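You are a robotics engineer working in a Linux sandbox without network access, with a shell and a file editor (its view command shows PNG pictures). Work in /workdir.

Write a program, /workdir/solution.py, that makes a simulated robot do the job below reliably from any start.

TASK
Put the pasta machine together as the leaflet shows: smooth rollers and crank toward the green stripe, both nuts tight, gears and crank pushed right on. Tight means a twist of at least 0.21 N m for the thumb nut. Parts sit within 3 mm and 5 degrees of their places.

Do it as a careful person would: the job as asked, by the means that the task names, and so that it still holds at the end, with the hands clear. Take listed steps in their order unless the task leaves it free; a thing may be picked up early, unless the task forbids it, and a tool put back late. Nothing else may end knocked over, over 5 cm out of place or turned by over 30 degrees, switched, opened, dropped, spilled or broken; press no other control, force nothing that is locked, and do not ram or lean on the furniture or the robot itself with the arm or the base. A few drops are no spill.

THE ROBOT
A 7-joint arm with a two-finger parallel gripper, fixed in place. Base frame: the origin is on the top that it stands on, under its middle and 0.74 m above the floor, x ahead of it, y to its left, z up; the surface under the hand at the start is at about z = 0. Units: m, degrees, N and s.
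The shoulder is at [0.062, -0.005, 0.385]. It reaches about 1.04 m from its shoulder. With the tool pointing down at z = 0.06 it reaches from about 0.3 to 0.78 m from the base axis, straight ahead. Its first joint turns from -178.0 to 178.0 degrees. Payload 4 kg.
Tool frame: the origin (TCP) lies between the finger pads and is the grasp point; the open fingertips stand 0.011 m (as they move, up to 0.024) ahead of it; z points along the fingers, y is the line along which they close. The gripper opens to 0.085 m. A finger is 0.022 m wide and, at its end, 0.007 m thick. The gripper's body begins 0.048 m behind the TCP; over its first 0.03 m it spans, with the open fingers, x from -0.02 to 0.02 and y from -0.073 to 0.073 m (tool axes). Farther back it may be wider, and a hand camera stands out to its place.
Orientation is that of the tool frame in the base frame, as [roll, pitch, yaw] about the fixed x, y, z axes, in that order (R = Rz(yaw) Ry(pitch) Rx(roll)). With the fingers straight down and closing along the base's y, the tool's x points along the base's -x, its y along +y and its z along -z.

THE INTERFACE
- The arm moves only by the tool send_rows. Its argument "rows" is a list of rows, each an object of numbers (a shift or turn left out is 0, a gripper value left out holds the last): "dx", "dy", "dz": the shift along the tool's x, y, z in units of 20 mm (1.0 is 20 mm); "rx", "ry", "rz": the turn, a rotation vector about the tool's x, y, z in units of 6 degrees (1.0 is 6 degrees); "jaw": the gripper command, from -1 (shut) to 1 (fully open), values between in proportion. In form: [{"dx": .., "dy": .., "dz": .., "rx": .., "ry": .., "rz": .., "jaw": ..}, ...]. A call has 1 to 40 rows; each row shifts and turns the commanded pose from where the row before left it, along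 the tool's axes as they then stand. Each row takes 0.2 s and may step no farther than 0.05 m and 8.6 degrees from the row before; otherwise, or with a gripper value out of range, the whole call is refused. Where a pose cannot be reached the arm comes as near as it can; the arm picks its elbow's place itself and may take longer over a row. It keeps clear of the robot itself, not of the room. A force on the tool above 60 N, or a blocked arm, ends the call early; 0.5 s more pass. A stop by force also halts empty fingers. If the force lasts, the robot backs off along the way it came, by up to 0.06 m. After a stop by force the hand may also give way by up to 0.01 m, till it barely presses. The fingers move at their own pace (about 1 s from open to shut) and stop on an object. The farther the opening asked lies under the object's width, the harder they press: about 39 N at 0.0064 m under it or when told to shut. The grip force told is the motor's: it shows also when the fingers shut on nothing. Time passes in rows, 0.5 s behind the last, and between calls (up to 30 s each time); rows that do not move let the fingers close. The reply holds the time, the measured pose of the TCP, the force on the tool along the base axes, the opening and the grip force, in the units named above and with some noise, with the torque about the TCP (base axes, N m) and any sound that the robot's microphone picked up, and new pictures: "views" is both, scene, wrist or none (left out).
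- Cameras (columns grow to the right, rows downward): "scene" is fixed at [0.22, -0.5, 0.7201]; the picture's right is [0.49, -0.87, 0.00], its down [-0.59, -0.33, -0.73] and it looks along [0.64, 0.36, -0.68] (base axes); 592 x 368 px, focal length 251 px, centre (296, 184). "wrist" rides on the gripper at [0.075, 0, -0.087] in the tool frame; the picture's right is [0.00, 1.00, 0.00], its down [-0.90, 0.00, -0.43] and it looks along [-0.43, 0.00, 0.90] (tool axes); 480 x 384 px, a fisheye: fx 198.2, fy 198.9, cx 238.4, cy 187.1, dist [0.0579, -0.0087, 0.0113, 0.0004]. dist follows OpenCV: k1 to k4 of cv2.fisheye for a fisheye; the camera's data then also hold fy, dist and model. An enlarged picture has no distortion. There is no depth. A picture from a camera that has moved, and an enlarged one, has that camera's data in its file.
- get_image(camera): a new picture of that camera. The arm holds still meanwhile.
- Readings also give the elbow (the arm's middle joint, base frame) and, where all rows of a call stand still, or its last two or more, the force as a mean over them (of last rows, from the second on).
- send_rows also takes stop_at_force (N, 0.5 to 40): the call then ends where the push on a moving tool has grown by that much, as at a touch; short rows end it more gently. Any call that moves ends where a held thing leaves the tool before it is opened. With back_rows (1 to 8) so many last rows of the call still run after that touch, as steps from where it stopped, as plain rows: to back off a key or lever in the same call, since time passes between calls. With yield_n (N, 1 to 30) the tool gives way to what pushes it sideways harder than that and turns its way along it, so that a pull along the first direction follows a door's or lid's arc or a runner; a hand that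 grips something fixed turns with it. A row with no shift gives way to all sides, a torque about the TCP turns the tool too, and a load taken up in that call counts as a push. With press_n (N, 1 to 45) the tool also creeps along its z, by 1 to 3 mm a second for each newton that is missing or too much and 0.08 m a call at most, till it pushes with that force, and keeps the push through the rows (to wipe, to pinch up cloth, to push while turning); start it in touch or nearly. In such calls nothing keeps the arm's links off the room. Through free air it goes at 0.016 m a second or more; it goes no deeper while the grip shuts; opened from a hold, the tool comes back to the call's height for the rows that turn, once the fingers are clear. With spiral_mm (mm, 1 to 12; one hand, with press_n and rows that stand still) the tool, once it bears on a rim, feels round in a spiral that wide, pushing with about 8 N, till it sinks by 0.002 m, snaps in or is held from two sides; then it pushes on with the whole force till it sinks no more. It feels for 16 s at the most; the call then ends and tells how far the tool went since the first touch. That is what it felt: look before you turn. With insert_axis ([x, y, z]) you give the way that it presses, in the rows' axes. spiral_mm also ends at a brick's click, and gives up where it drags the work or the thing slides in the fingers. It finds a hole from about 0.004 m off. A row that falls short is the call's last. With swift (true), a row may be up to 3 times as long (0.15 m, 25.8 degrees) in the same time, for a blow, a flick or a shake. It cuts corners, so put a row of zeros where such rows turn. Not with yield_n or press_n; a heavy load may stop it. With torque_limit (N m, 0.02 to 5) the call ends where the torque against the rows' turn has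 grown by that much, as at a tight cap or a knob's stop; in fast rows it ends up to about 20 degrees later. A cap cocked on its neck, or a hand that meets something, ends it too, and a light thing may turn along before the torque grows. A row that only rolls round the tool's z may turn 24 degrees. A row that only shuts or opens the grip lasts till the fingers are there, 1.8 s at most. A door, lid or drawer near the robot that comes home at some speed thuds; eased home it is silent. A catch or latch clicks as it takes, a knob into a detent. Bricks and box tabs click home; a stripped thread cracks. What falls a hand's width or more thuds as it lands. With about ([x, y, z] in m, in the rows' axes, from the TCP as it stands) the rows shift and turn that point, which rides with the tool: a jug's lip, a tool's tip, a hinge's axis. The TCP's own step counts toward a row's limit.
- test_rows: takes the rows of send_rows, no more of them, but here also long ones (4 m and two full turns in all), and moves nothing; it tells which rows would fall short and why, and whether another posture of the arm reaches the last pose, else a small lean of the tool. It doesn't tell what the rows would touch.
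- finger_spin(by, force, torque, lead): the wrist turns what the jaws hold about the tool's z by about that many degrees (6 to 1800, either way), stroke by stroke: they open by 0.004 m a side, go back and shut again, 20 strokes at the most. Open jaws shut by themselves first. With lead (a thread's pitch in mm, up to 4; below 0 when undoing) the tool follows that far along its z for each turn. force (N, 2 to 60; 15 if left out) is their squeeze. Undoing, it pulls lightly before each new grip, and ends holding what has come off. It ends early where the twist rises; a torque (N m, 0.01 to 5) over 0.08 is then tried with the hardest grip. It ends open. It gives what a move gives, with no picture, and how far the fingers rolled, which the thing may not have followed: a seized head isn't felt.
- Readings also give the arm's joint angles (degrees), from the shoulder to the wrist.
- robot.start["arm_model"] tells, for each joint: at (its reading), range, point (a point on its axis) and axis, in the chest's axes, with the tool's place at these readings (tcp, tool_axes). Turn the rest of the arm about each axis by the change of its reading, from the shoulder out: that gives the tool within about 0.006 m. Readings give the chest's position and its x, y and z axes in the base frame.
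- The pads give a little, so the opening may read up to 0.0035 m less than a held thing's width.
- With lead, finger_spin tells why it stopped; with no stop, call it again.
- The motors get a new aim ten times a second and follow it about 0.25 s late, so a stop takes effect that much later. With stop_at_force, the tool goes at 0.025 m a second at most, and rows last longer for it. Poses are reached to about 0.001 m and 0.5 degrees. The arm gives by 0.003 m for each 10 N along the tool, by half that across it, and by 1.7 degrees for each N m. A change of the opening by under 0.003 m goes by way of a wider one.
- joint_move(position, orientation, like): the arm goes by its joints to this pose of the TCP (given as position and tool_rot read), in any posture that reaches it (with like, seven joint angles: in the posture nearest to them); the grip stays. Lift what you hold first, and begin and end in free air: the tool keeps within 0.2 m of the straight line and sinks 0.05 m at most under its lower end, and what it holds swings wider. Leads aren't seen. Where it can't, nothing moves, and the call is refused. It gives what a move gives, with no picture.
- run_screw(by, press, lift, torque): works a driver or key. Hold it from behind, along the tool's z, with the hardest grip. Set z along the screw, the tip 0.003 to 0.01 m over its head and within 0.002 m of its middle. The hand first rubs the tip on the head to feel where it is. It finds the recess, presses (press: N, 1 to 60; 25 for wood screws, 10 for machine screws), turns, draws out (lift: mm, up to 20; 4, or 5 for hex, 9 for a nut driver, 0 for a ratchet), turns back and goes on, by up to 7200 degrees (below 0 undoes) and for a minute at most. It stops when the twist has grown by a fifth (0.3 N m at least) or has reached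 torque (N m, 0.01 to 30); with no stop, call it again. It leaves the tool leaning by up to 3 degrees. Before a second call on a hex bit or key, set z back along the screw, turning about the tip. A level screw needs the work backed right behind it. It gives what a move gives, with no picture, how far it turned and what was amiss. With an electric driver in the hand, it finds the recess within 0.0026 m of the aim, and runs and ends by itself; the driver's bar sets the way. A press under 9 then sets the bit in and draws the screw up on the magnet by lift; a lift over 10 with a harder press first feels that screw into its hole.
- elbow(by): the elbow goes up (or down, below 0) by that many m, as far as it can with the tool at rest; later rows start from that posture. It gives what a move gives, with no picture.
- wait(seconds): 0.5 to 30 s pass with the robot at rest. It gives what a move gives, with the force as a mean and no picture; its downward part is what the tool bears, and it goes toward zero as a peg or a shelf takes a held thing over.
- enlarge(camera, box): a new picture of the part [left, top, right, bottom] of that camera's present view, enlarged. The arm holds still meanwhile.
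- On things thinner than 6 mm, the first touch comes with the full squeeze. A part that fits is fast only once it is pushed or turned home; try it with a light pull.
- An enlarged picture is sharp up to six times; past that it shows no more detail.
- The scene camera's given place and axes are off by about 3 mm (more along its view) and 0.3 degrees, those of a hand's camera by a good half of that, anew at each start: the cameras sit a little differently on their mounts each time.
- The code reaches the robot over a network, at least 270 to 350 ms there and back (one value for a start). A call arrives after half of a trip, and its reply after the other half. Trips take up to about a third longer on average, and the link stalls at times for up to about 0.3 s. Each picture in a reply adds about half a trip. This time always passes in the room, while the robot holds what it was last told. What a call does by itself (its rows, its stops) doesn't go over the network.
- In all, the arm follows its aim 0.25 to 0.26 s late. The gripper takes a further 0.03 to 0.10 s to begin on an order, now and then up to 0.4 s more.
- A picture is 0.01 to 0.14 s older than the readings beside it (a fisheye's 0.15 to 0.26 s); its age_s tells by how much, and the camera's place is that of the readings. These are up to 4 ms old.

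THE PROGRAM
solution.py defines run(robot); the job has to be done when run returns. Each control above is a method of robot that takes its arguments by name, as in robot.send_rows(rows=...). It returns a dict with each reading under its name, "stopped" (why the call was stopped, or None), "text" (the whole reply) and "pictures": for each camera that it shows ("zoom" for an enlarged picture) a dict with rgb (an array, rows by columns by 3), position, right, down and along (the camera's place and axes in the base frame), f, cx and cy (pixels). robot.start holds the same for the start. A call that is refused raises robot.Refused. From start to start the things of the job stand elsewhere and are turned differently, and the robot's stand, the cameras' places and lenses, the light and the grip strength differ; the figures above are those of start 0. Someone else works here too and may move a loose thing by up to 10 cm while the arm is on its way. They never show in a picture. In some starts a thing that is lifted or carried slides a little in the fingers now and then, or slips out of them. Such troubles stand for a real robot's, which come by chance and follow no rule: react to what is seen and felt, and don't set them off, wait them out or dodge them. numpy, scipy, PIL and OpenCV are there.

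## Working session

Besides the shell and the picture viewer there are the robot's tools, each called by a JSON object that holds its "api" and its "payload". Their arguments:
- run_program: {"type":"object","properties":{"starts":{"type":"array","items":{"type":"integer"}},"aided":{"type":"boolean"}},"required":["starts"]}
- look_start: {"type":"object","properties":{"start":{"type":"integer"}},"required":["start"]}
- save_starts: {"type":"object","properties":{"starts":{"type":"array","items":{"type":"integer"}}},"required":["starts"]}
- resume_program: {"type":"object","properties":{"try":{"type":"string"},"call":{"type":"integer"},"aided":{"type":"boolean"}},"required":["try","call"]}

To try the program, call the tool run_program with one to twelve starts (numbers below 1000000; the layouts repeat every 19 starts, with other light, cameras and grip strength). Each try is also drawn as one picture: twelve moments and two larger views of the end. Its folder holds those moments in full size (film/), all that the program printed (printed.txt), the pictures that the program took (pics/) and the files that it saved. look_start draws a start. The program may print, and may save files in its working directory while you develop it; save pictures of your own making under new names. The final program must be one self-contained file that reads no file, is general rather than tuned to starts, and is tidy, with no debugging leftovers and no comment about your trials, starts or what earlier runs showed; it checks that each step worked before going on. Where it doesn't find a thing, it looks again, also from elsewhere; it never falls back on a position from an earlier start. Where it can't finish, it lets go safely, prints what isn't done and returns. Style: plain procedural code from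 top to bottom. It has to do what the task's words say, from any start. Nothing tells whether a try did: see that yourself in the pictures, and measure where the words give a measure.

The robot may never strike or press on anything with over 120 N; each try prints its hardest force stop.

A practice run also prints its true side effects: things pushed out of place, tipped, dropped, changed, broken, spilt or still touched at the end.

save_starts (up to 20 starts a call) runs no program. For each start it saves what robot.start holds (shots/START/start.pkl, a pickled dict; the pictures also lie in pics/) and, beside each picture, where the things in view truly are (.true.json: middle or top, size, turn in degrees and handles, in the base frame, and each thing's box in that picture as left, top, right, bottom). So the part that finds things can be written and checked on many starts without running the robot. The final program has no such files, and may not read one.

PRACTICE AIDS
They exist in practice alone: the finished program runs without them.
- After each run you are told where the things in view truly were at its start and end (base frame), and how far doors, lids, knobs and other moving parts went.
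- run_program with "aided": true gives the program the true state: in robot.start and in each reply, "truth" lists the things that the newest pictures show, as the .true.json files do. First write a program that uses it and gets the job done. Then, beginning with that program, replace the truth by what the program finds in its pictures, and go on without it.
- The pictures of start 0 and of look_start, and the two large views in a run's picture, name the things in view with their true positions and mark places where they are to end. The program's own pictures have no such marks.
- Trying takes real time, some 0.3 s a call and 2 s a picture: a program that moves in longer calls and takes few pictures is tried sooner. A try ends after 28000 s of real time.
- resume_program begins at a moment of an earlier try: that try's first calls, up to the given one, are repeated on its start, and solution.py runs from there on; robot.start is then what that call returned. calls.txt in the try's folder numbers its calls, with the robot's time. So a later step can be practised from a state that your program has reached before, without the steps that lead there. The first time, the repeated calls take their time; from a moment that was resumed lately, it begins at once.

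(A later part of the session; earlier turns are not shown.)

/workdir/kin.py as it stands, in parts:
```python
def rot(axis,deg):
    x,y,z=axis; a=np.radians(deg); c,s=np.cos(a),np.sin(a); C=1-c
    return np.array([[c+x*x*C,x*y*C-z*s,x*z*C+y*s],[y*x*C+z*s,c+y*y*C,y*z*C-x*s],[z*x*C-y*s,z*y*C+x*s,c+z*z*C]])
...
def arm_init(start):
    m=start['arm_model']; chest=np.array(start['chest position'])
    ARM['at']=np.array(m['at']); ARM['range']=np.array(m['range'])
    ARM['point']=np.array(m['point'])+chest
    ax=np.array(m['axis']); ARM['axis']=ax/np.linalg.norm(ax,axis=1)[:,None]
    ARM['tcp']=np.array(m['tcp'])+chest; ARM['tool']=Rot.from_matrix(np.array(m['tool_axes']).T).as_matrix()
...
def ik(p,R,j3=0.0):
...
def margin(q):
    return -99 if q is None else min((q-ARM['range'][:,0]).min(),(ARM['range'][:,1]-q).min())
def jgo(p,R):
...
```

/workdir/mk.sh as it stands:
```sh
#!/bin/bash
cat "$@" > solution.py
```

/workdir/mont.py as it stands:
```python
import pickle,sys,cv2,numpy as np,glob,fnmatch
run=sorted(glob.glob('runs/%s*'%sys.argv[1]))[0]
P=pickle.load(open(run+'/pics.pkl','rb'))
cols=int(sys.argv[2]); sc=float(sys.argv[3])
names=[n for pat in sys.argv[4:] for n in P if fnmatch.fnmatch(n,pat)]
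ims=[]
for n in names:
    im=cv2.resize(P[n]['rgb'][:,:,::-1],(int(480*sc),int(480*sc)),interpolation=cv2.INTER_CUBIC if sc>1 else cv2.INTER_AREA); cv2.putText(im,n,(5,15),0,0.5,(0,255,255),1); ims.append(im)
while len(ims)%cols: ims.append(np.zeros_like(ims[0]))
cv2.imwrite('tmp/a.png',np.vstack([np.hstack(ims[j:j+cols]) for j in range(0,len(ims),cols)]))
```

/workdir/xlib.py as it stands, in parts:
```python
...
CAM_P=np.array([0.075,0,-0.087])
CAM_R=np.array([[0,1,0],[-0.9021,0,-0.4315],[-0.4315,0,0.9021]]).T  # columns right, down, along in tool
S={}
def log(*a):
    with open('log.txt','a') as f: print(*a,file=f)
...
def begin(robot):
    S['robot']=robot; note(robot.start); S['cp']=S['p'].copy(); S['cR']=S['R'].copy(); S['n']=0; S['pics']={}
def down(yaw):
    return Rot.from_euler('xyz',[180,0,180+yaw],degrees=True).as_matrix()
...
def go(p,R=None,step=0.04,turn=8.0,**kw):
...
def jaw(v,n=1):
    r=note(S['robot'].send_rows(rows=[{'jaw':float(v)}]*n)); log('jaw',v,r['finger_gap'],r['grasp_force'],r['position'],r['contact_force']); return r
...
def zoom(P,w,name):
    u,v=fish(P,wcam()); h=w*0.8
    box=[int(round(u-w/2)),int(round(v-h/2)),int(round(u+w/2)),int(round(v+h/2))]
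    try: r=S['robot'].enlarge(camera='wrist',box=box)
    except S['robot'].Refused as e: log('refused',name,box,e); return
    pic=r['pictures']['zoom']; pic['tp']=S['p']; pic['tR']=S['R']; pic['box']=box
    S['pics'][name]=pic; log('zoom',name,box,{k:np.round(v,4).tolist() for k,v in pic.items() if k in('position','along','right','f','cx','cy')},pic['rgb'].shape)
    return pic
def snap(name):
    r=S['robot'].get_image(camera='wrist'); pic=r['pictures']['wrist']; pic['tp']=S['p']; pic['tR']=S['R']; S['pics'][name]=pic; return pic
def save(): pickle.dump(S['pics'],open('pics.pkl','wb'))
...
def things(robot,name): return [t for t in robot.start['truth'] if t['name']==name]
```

View /workdir/tmp/a.png

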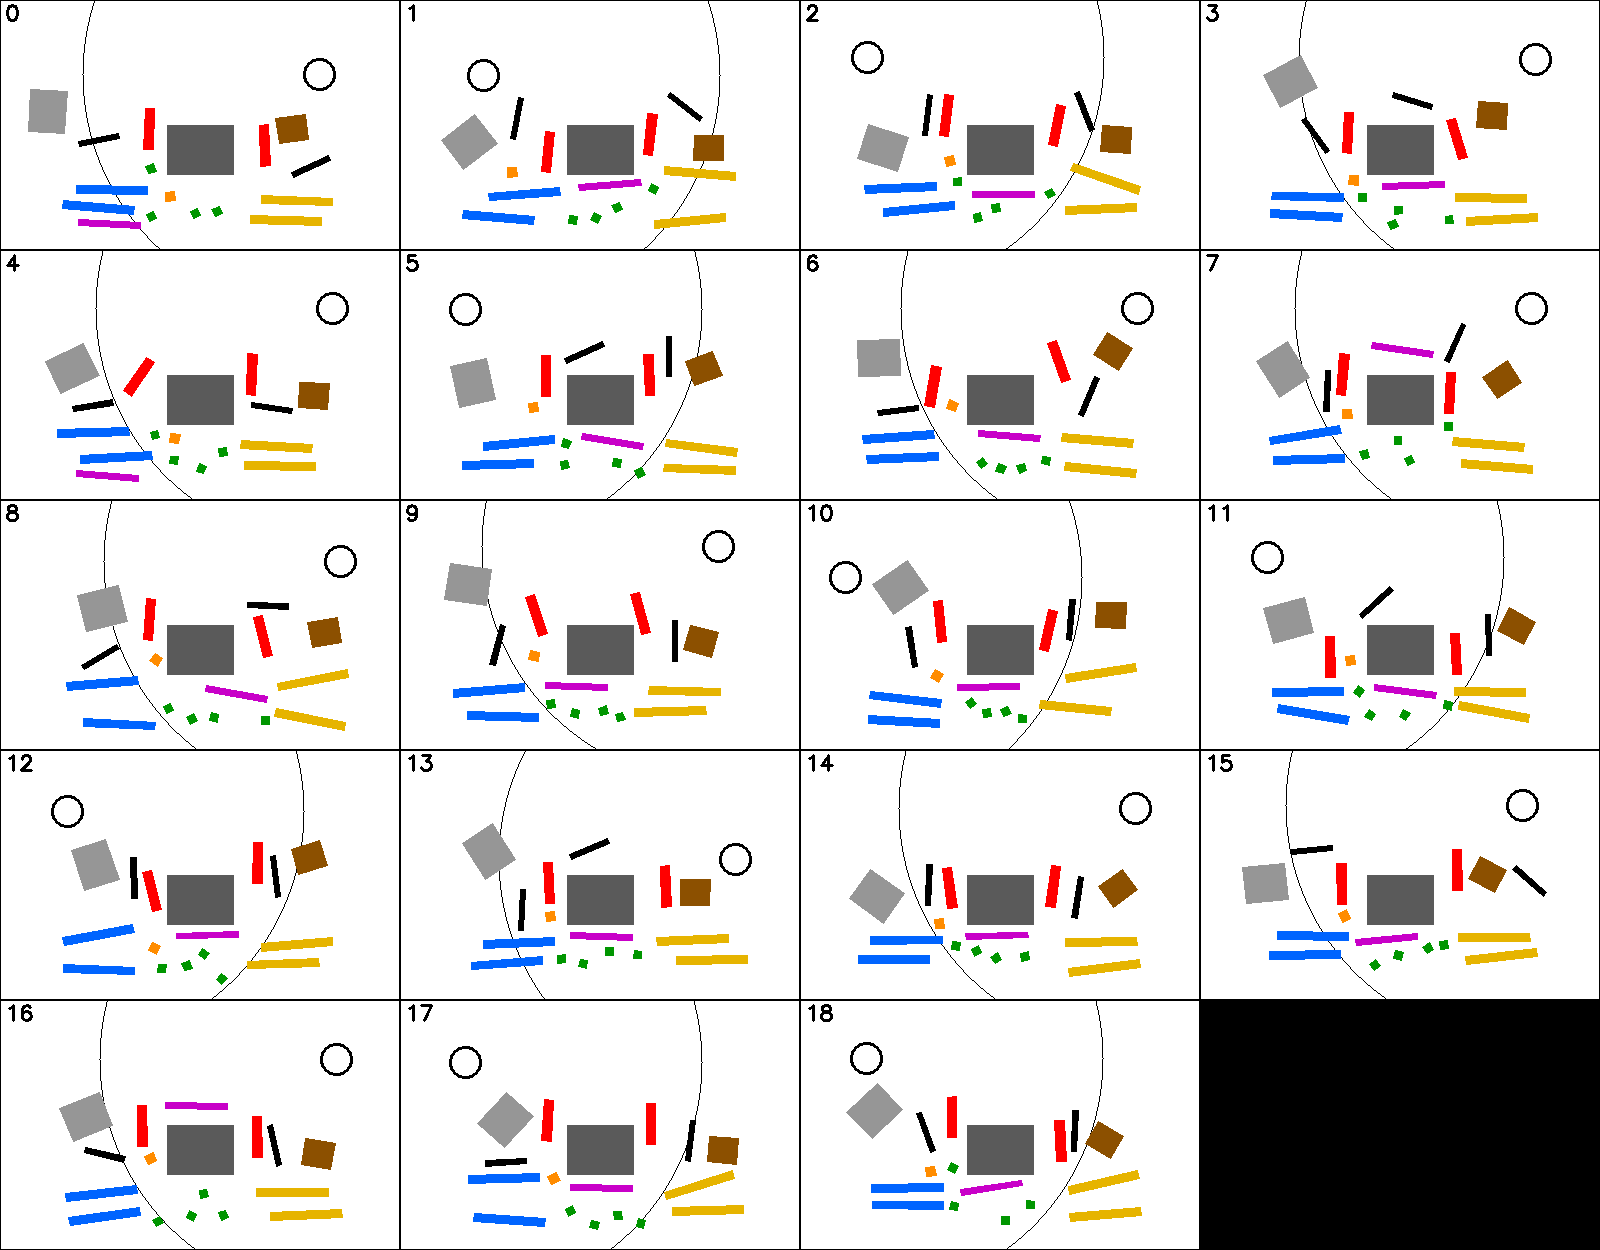

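```bash
cd /workdir
cat > e2.py <<'E'
def aim(target,dist,az,el,zmin):
    # camera sits at azimuth az / elevation el from the target
    a,e=np.radians(az),np.radians(el)
    d=np.array([np.cos(a)*np.cos(e),np.sin(a)*np.cos(e),np.sin(e)]); c=np.array(target)+d*dist
    best=None
    for yaw in range(0,360,30):
        for ty in (-30,-15,0,15,30):
            for tx in (-20,0,20):
                R=down(yaw)@rot([0,1,0],ty)@rot([1,0,0],tx); p=c-R@CAM_P
                v=(R@CAM_R).T@-d
                if v[2]<0.8 or v[1]>0.15 or p[2]<zmin: continue
                cost=(1-v[2])*10+abs(ty)/60+abs(tx)/40
                if best and cost>best[0]: continue
                q=ik(p,R)
                if margin(q)<8: continue
                best=(cost,p,R)
    return best
def shot(name,target,dist,az,el,zmin,w):
    b=aim(target,dist,az,el,zmin)
    if not b: log('none',name); return
    if S['cp'][2]<0.27: go([S['cp'][0],S['cp'][1],0.27])
    if jgo([b[1][0],b[1][1],max(0.27,b[1][2])],b[2]) is None: return
    go(b[1],b[2]); go(b[1],b[2]); zoom(target,w,name); return True
def run(robot):
    begin(robot); arm_init(robot.start)
    M=np.array([0.468,0.091,0]); ex=np.array([0.707,0.707,0]); ey=np.array([-0.707,0.707,0]); ez=np.array([0,0,1.])
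    if shot('leaf',M+ey*0.22+ez*0.09+ex*0.03,0.3,-45,50,0.2,200):
        for i,(a,b,c) in enumerate(((-0.12,0.19,0.06),(-0.04,0.19,0.06),(0.04,0.19,0.06),(0.12,0.19,0.06))): zoom(M+ex*a+ey*b+ez*c,80,'leaf%d'%i)
    for i,(az,el) in enumerate(((0,89),(-45,62),(45,62),(225,62),(135,75))):
        shot('base%d'%i,M+ez*0.05,0.3,az,el,0.2,170)
    T=lambda n,k: np.array(things(robot,n)[k]['centre'])
    for i,(az,el) in enumerate(((0,89),(220,45),(-50,50),(-95,50))):
        shot('frame%d'%i,[0.362,-0.025,0.07],0.27,az,el,0.16,130)
    for i,(az,el) in enumerate(((0,89),(-97,40),(-7,45),(-50,50))):
        shot('chute%d'%i,[0.172,-0.173,0.03],0.27,az,el,0.13,140)
    for i,(az,el) in enumerate(((0,89),(-30,50),(60,50))):
        shot('crank%d'%i,[0.696,0.33,0.01],0.22,az+180,el,0.08,110)
    for i,(az,el) in enumerate(((0,89),(-82,45),(-130,60))):
        shot('bar%d'%i,[0.557,0.366,0.01],0.28,az,el,0.16,110)
    for i,(az,el) in enumerate(((0,89),(-45,50))):
        shot('roll%d'%i,[0.398,-0.271,0.012],0.25,az,el,0.08,190)
        shot('tie%d'%i,[0.565,0.038,0.005],0.28,az,el,0.17,150)
        shot('nut%d'%i,[0.329,-0.145,0.007],0.2,az-45,el,0.08,80)
    go([S['cp'][0],S['cp'][1],0.27])
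    sc=robot.start['pictures']['scene']
    for i,(yaw,j) in enumerate(((45+180,1),(135,1),(135,-1))):
        jgo([0.42,-0.05,0.3],down(yaw)); jaw(j,5)
        d=np.array([0.42,-0.05,0.37])-sc['position']; u,v=sc['cx']+sc['f']*(d@sc['right'])/(d@sc['along']),sc['cy']+sc['f']*(d@sc['down'])/(d@sc['along'])
        S['pics']['hand%d'%i]=robot.enlarge(camera='scene',box=[int(u-70),max(0,int(v-55)),int(u+70),int(v+55)])['pictures']['zoom']
        snap('fing%d'%i)
    save()
E
./mk.sh xlib.py kin.py e2.py
```

```text
(no output)
```

{"api": "run_program", "payload": {"starts": [1], "aided": true}}

```text
start 1: the program ran to its end; ended at 311 s after 146 calls; force stops 0; side effects: none; picture: runs/005_start1/film.png
truly, at the start (base frame, m): side frame middle [0.362, -0.025, 0.062], turned 40.0 degrees; bearing bar middle [0.223, -0.021, 0.011], turned 34.0 degrees; side frame middle [0.542, 0.233, 0.062], turned 39.0 degrees; bearing bar middle [0.557, 0.366, 0.011], turned 98.0 degrees; pasta chute middle [0.172, -0.173, 0.031], turned -97.0 degrees; smooth roller middle [0.398, -0.271, 0.012], turned -49.0 degrees; roller gear middle [0.562, -0.117, 0.007], turned -143.0 degrees; smooth roller middle [0.402, -0.166, 0.012], turned -40.0 degrees; roller gear middle [0.606, -0.063, 0.007], turned 18.0 degrees; grooved roller middle [0.813, 0.134, 0.012], turned -39.0 degrees; roller gear middle [0.667, 0.123, 0.007], turned 18.0 degrees; grooved roller middle [0.732, 0.257, 0.012], turned -49.0 degrees; roller gear middle [0.629, 0.006, 0.007], turned -108.0 degrees; tie bar middle [0.565, 0.038, 0.005], turned 50.0 degrees; roller crank middle [0.696, 0.33, 0.01], turned 45.0 degrees; thumb nut middle [0.329, -0.145, 0.007], turned 50.0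 degrees
truly, at the end (base frame, m): side frame middle [0.362, -0.025, 0.062], turned 40.0 degrees; bearing bar middle [0.223, -0.021, 0.011], turned 34.0 degrees; side frame middle [0.542, 0.233, 0.062], turned 39.0 degrees; bearing bar middle [0.557, 0.366, 0.011], turned 98.0 degrees; pasta chute middle [0.172, -0.173, 0.031], turned -97.0 degrees; smooth roller middle [0.398, -0.271, 0.012], turned -49.0 degrees; roller gear middle [0.562, -0.117, 0.007], turned -143.0 degrees; smooth roller middle [0.402, -0.166, 0.012], turned -40.0 degrees; roller gear middle [0.606, -0.063, 0.007], turned 18.0 degrees; grooved roller middle [0.813, 0.134, 0.012], turned -39.0 degrees; roller gear middle [0.667, 0.123, 0.007], turned 18.0 degrees; grooved roller middle [0.732, 0.257, 0.012], turned -49.0 degrees; roller gear middle [0.629, 0.006, 0.007], turned -108.0 degrees; tie bar middle [0.565, 0.038, 0.005], turned 50.0 degrees; roller crank middle [0.696, 0.33, 0.01], turned 45.0 degrees; thumb nut middle [0.329, -0.145, 0.007], turned 50.0 degrees
```

```bash
cd /workdir; grep -v zoom runs/005_start1/log.txt | cut -c1-200 | sed -n '1,14p'; grep -E 'none|refus|no ik' runs/005_start1/log.txt | cut -c1-300; python3 mont.py 005 4 1 'leaf?' 'base[0-3]'
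```

```text
jgo [0.3878 0.1789 0.27  ] err [0.  0.4 0.2] [-0.23 -0.21  0.03] [ 19.  25.   0. 104. -13.  62. -42.] [19.7, 24.7, 0.5, 104.3, -12.8, 61.5, -42.0] 9.9 None
go [0.3878 0.1789 0.2552] err [ 1.1 -0.6 -0.4] [-0.18 -0.12  0.03] F [-0.2, 0.1, 0.7] None [19.4, 26.2, 0.4, 105.4, -13.1, 59.0, -41.2]
go [0.3878 0.1789 0.2552] err [ 0.7 -0.1 -0.4] [-0.23 -0.21  0.13] F [0.7, -0.3, -0.5] None [19.5, 26.1, 0.4, 105.5, -13.1, 58.9, -41.3]
go [0.3878 0.1789 0.27  ] err [ 1.2 -0.8 -0.5] [-0.15 -0.26  0.  ] F [0.4, 0.1, 0.6] None [19.5, 24.8, 0.5, 104.2, -12.8, 61.4, -41.8]
jgo [0.4233 0.091  0.27  ] err [-0.   0.  -0.2] [ 0.1  -0.1  -0.17] [ 18.  11.   0. 125.   9.  29. -25.] [19.2, 11.2, 1.9, 125.6, 8.5, 29.1, -24.5] 18.2 None
go [0.4233 0.091  0.2465] err [-0.1  0.4  0.7] [ 0.  -0.  -0.3] F [-0.6, 0.1, 0.4] None [19.7, 14.1, 2.5, 127.7, 9.5, 24.2, -25.8]
go [0.4233 0.091  0.2465] err [0.1 0.4 0.8] [ 0.1  -0.1  -0.27] F [1.1, 0.6, 0.4] None [19.7, 14.0, 2.5, 127.7, 9.5, 24.2, -25.8]
go [0.4233 0.091  0.27  ] err [ 0.3 -0.1  0.1] [ 0.1  -0.1  -0.27] F [-0.3, 0.3, 0.0] None [19.2, 11.2, 1.8, 125.5, 8.5, 29.2, -24.6]
jgo [0.5026 0.0289 0.27  ] err [-0.  -0.2  0.1] [ 0.14  0.04 -0.1 ] [  4.  26.   0.  99.  -0.  55. -34.] [3.9, 26.4, 0.7, 99.0, -0.6, 54.7, -33.0] 24.4 None
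go [0.5026 0.0289 0.2279] err [-0.3  0.4  0.3] [ 0.17 -0.1   0.  ] F [0.2, -0.9, -0.2] None [4.0, 30.0, 0.8, 102.3, -0.7, 47.6, -32.9]
go [0.5026 0.0289 0.2279] err [-0.4  0.4  0.2] [ 0.17 -0.1   0.  ] F [0.0, -0.5, -0.3] None [4.0, 30.0, 0.8, 102.3, -0.7, 47.6, -32.9]
go [0.5026 0.0289 0.27  ] err [ 0.7 -0.5 -1.1] [ 0.22 -0.01 -0.  ] F [0.2, -0.8, 0.2] None [4.0, 26.5, 0.9, 99.0, -0.7, 54.4, -32.8]
jgo [0.5301 0.1256 0.27  ] err [ 0.1 -0.2 -0.1] [ 0.09 -0.05 -0.2 ] [15. 31.  0. 90. -0. 58. 45.] [13.8, 31.4, -1.4, 90.2, 0.8, 58.4, 44.4] 34.9 None
go [0.5301 0.1256 0.2279] err [0.6 1.1 0. ] [ 0.05  0.09 -0.2 ] F [0.0, -0.4, 0.8] None [13.9, 34.8, -1.5, 93.1, 1.0, 52.1, 44.1]
```

View /workdir/tmp/a.png

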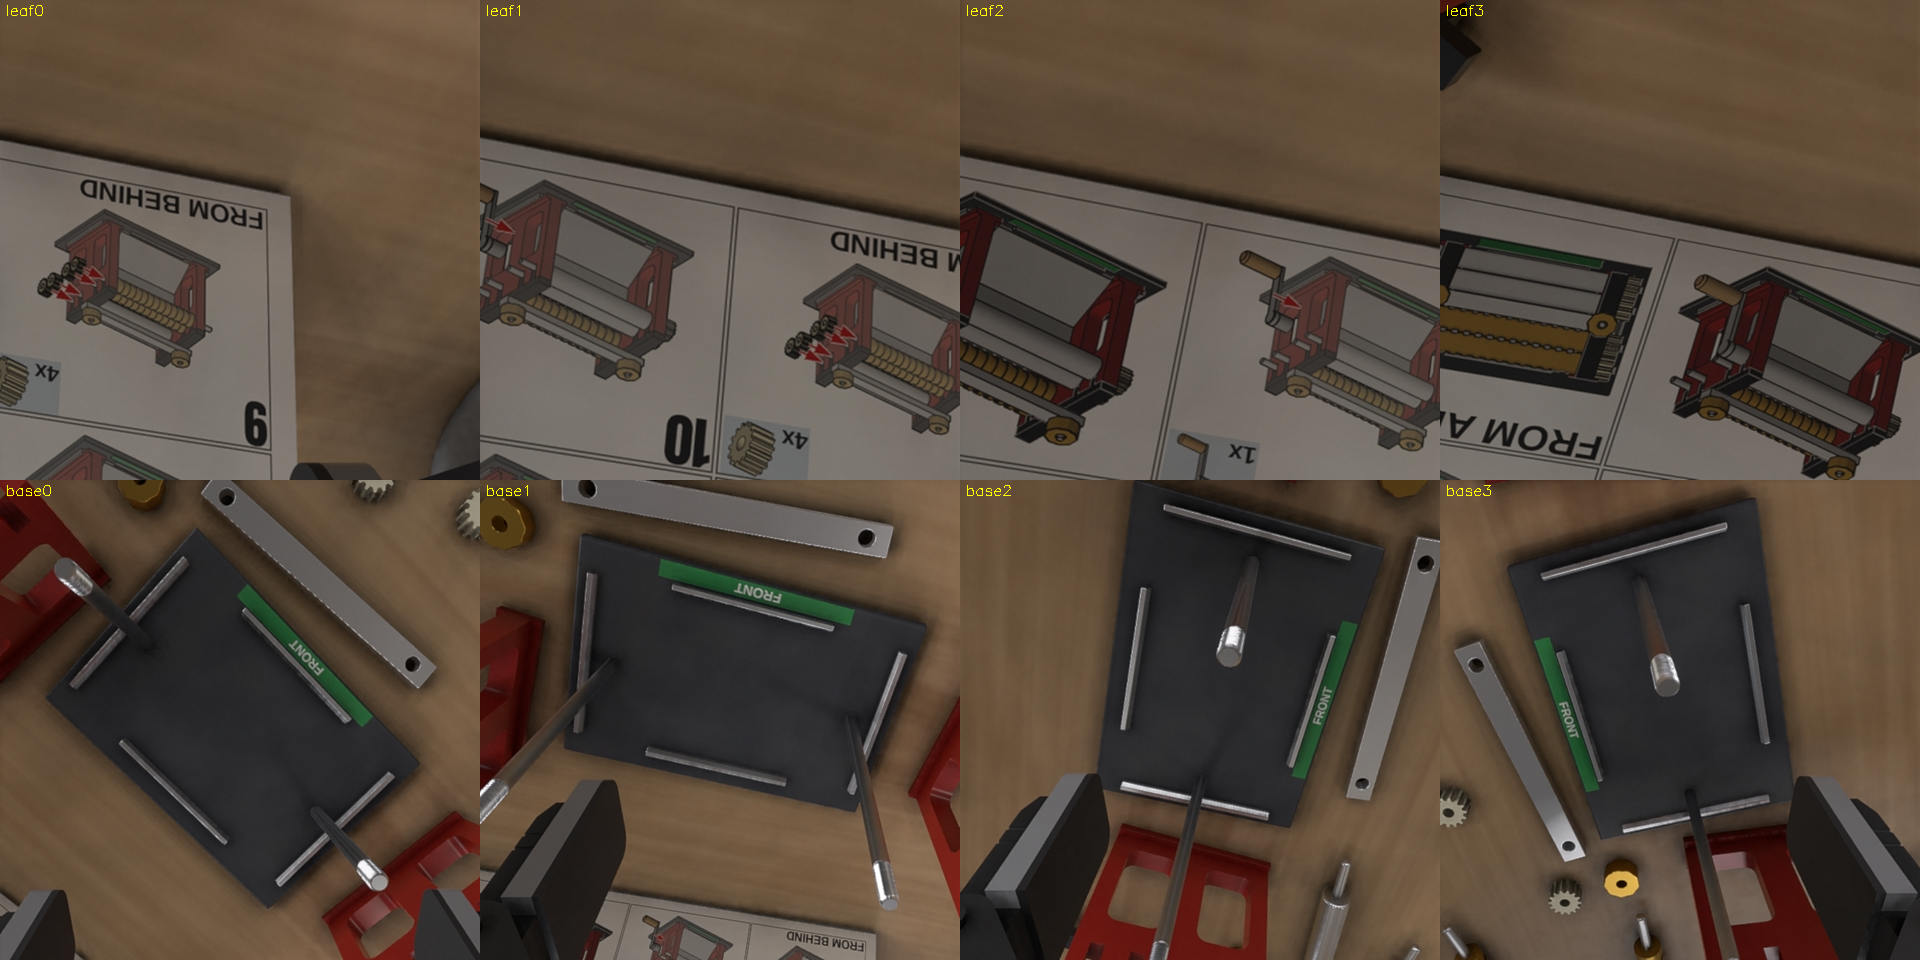

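```bash
cd /workdir; python3 mont.py 005 4 1 'frame?' 'chute?' 'crank?' 'bar1' 
```

```text
(no output)
```

View /workdir/tmp/a.png

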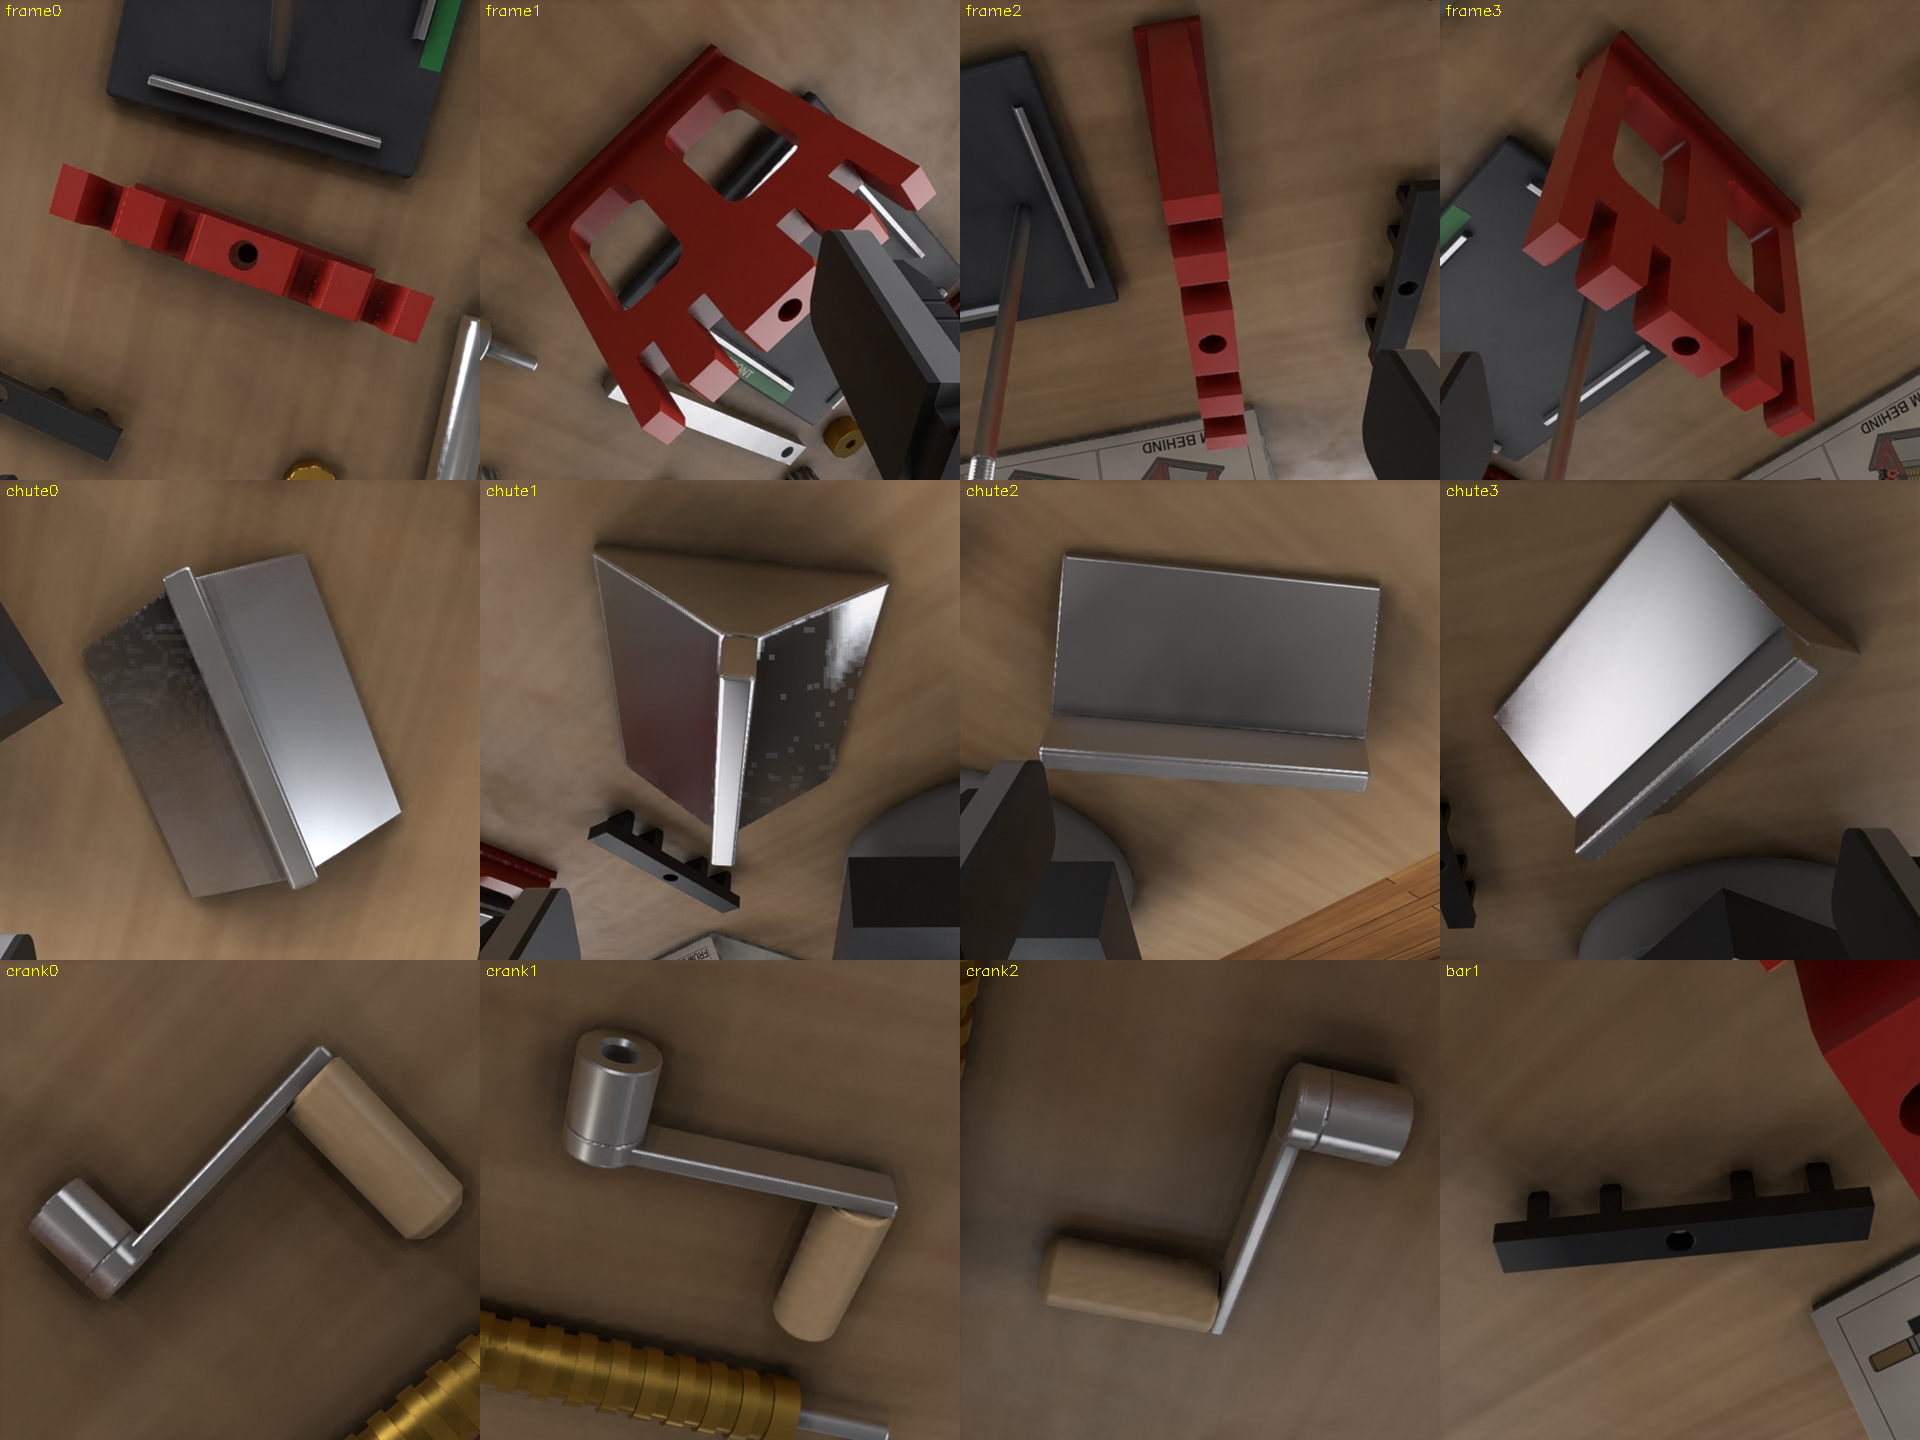

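```bash
cd /workdir; cat > t3.py <<'E'
exec(open('xlib.py').read()); exec(open('kin.py').read())
from scipy.optimize import least_squares
P=pickle.load(open('runs/005_start1/pics.pkl','rb'))
def cam(p,c=np.zeros(6)):
    A=np.stack([p['right'],p['down'],p['along']],1); A=Rot.from_matrix(A).as_matrix()
    return p['position']+A@c[:3], A@Rot.from_rotvec(c[3:]).as_matrix()
def ray(p,uv,c):
    C,A=cam(p,c); d=np.c_[(uv[:,0]+.5-p['cx'])/p['f'],(uv[:,1]+.5-p['cy'])/p['f'],np.ones(len(uv))]@A.T
    return C,d/np.linalg.norm(d,axis=1)[:,None]
if __name__=='__main__':
  names=[n for n in P if not n.startswith(('hand','fing'))]
  sift=cv2.SIFT_create(contrastThreshold=0.02); F={n:sift.detectAndCompute(cv2.cvtColor(P[n]['rgb'],cv2.COLOR_RGB2GRAY),None) for n in names}
  pairs=[]
  for i,a in enumerate(names):
    for b in names[i+1:]:
        if np.linalg.norm(P[a]['position']-P[b]['position'])<0.03 or len(F[a][0])<3 or len(F[b][0])<3: continue
        m=[x for x,y in cv2.BFMatcher().knnMatch(F[a][1],F[b][1],k=2) if x.distance<0.7*y.distance]
        if not m: continue
        ua=np.array([F[a][0][x.queryIdx].pt for x in m]); ub=np.array([F[b][0][x.trainIdx].pt for x in m])
        pairs.append((a,b,ua,ub))
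  def res(c,pairs):
    o=[]
    for a,b,ua,ub in pairs:
        Ca,da=ray(P[a],ua,c); Cb,db=ray(P[b],ub,c); n=np.cross(da,db); n/=np.linalg.norm(n,axis=1)[:,None]; o.append(n@(Cb-Ca)*1000)
    return o
  c=np.zeros(6)
  for th in (6,2,1,0.7):
    r=res(c,pairs); pp=[(a,b,ua[abs(x)<th],ub[abs(x)<th]) for (a,b,ua,ub),x in zip(pairs,r) if (abs(x)<th).sum()>3]
    c=least_squares(lambda c:np.concatenate(res(c,pp)),c,loss='cauchy',f_scale=0.2,x_scale=1e-3).x
    r=np.concatenate(res(c,pp)); print(th,len(r),np.median(abs(r)),c[:3]*1000,np.degrees(c[3:]))
  np.save('tmp/c1.npy',c)
  p=P['base0']; print(p['tR'].T@(p['position']-p['tp']), p['tR'].T@p['along'],p['tR'].T@p['right'])
E
python3 t3.py; python3 mont.py 005 4 0.9 'hand?' 'fing2' 'roll?' 'nut?'
```

```text
6 609 0.2873529706293982 [-1.68330947  0.72688962 -0.10502424] [ 0.18283709 -0.17139943  0.30773924]
2 534 0.23438273371912913 [-1.71921995  0.8105741  -0.08251644] [ 0.19754652 -0.16626106  0.30735788]
1 489 0.21819327486118337 [-1.7345361   0.80984173 -0.0778577 ] [ 0.19869647 -0.16368999  0.30689572]
0.7 452 0.2014459050575939 [-1.63351777  0.76010276 -0.17801448] [ 0.18801487 -0.1812872   0.30955086]
[ 0.07543131  0.00018557 -0.08684891] [-0.43133519 -0.00157553  0.90218945] [4.04172800e-04 1.00001153e+00 1.88529986e-03]
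```

View /workdir/tmp/a.png

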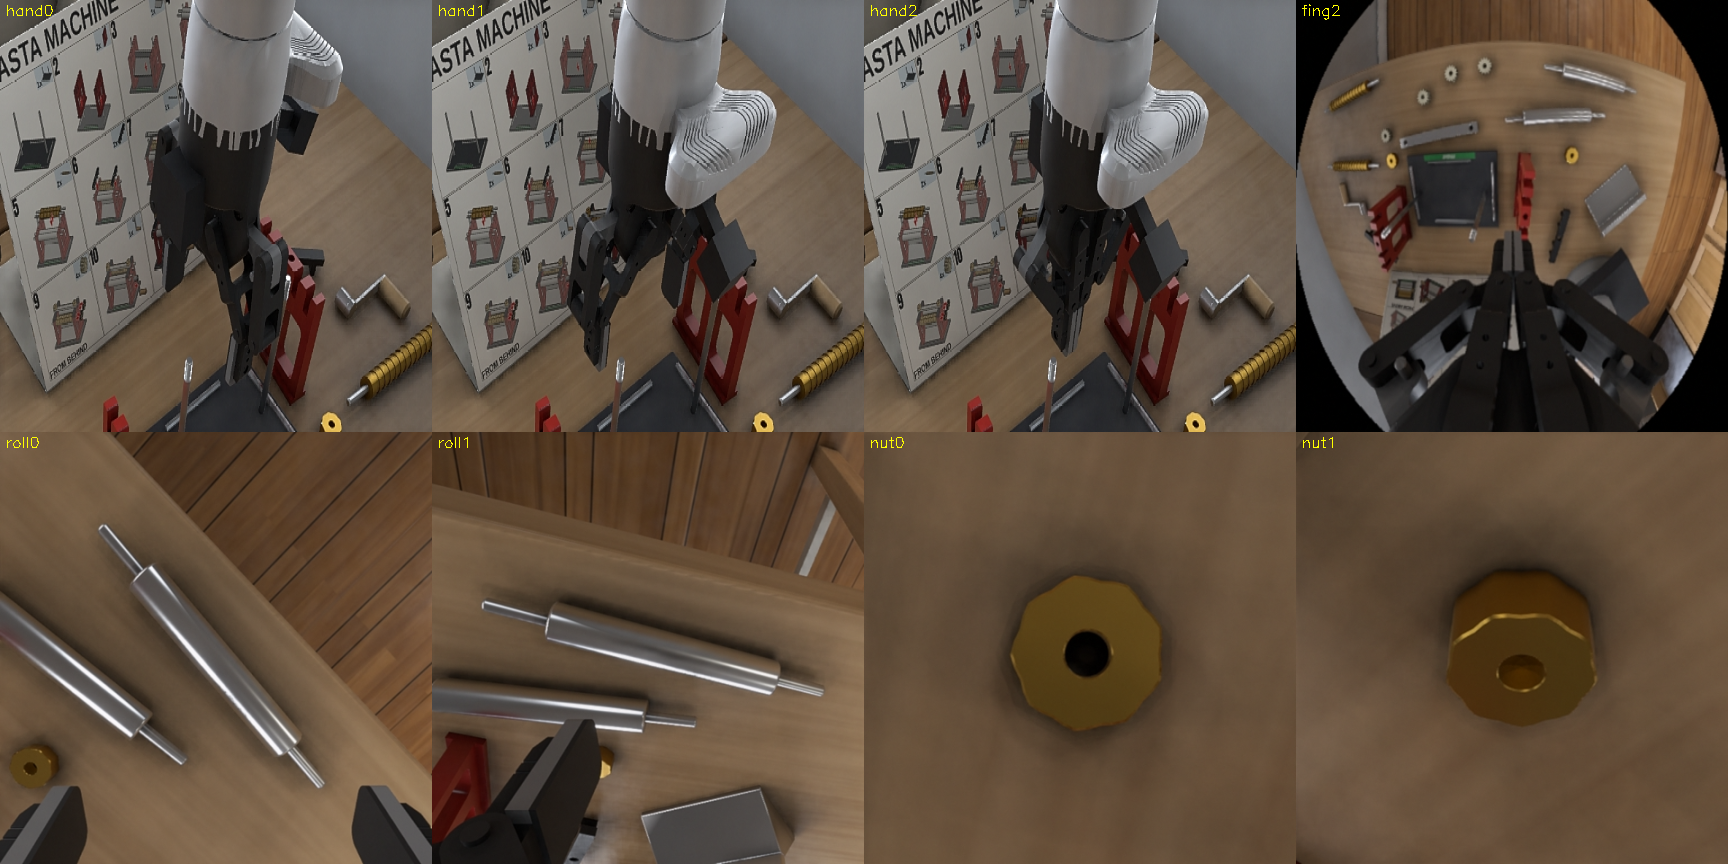

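```bash
cd /workdir; grep 'zoom leaf' runs/005_start1/log.txt | cut -c1-220; cat > t4.py <<'E'
exec(open('t3.py').read().split("if __name__")[0])
c=np.load('tmp/c1.npy')
def rect(name,O,ex,ey,xr,yr,res=0.00025):
    p=P[name]; C,A=cam(p,c); X,Y=np.meshgrid(np.arange(xr[0],xr[1],res),np.arange(yr[1],yr[0],-res))
    W=(np.array(O)+X[...,None]*ex+Y[...,None]*ey-C)@A
    u=p['cx']+p['f']*W[...,0]/W[...,2]-.5; v=p['cy']+p['f']*W[...,1]/W[...,2]-.5
    im=cv2.remap(p['rgb'][...,::-1].copy(),u.astype('f'),v.astype('f'),cv2.INTER_CUBIC)
    im=np.uint8(255*(im/255.)**0.7)
    for x in np.arange(np.ceil(xr[0]*100),xr[1]*100):
        k=int(round((x/100-xr[0])/res)); im[::4,min(k,im.shape[1]-1)]=(0,255,255); 
        if x%2==0: cv2.putText(im,'%d'%(x*10),(k+2,12),0,0.4,(255,255,255))
    for y in np.arange(np.ceil(yr[0]*100),yr[1]*100):
        k=int(round((yr[1]-y/100)/res)); im[min(k,im.shape[0]-1),::4]=(0,255,255)
        if y%2==0: cv2.putText(im,'%d'%(y*10),(2,k-2),0,0.4,(255,255,255))
    return im
def tri(obs):
    M=np.zeros((3,3)); b=np.zeros(3)
    for n,u,v in obs:
        C,d=ray(P[n],np.array([[u,v]],float),c); Q=np.eye(3)-np.outer(d[0],d[0]); M+=Q; b+=Q@C
    return np.linalg.solve(M,b)
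def ax(y): a=np.radians(y); return np.array([np.cos(a),np.sin(a),0]),np.array([-np.sin(a),np.cos(a),0])
ez=np.array([0,0,1.])
if __name__=='__main__':
    a=tri([('base0',379,401),('base1',409,422),('base2',269,176)]); b=tri([('base0',66,91),('base3',227,204)])
    print(a,b,np.linalg.norm(a-b),(a+b)/2,np.degrees(np.arctan2(*(a-b)[1::-1])))
    print('corner',tri([('base0',198,50),('base1',446,145)]),tri([('base0',419,285),('base1',103,53),('base2',424,67)]), tri([('base0',48,218),('base1',375,330)]))
    print('stripe',tri([('base0',246,106),('base1',374,131),('base2',346,299)]),tri([('base0',373,236),('base1',181,80),('base2',397,146)]))
    ex,ey=ax(45); M=np.array([0.468,0.091,0.008])
    i1=rect('base0',M,ex,ey,(-0.11,0.11),(-0.08,0.08))
    ex,ey=ax(40); O=np.array([0.362,-0.025,0])
    i2=rect('frame1',O-ex*0.008,ey,ez,(-0.07,0.07),(-0.01,0.15))
    cv2.imwrite('tmp/a.png',np.hstack([i1[:640],i2[:640]]))
E
python3 t4.py
```

```text
zoom leaf [105, 103, 305, 263] {'position': [0.4708, 0.1315, 0.3196], 'right': [-0.4988, -0.8667, -0.0005], 'along': [-0.5605, 0.3229, -0.7626], 'f': 405.1, 'cx': 331.8, 'cy': 251.1} (480, 480, 3)
zoom leaf0 [259, 144, 339, 208] {'position': [0.4708, 0.1315, 0.3196], 'right': [-0.4988, -0.8667, -0.0004], 'along': [-0.5606, 0.3229, -0.7625], 'f': 1064.7, 'cx': -111.1, 'cy': 305.7} (480, 480, 3)
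zoom leaf1 [214, 134, 294, 198] {'position': [0.4707, 0.1315, 0.3196], 'right': [-0.4987, -0.8667, -0.0004], 'along': [-0.5606, 0.3229, -0.7625], 'f': 1146.8, 'cx': 144.5, 'cy': 367.3} (480, 480, 3)
zoom leaf2 [164, 122, 244, 186] {'position': [0.4707, 0.1315, 0.3196], 'right': [-0.4987, -0.8667, -0.0004], 'along': [-0.5606, 0.3229, -0.7625], 'f': 1109.7, 'cx': 447.4, 'cy': 437.9} (480, 480, 3)
zoom leaf3 [114, 112, 194, 176] {'position': [0.4707, 0.1315, 0.3196], 'right': [-0.4988, -0.8667, -0.0004], 'along': [-0.5606, 0.3229, -0.7625], 'f': 936.8, 'cx': 692.7, 'cy': 474.7} (480, 480, 3)
[0.45536668 0.07444149 0.16837761] [ 3.38900017  3.28952938 -9.47558553] 10.580596429632568 [ 1.92218342  1.68198543 -4.65360396] -132.37914608014486
corner [0.52561062 0.04399684 0.23922312] [0.54187201 0.08279395 0.1827581 ] [0.48712095 0.07316955 0.23802434]
stripe [0.51724312 0.05059527 0.11341724] [0.53553962 0.06288012 0.0608222 ]
```

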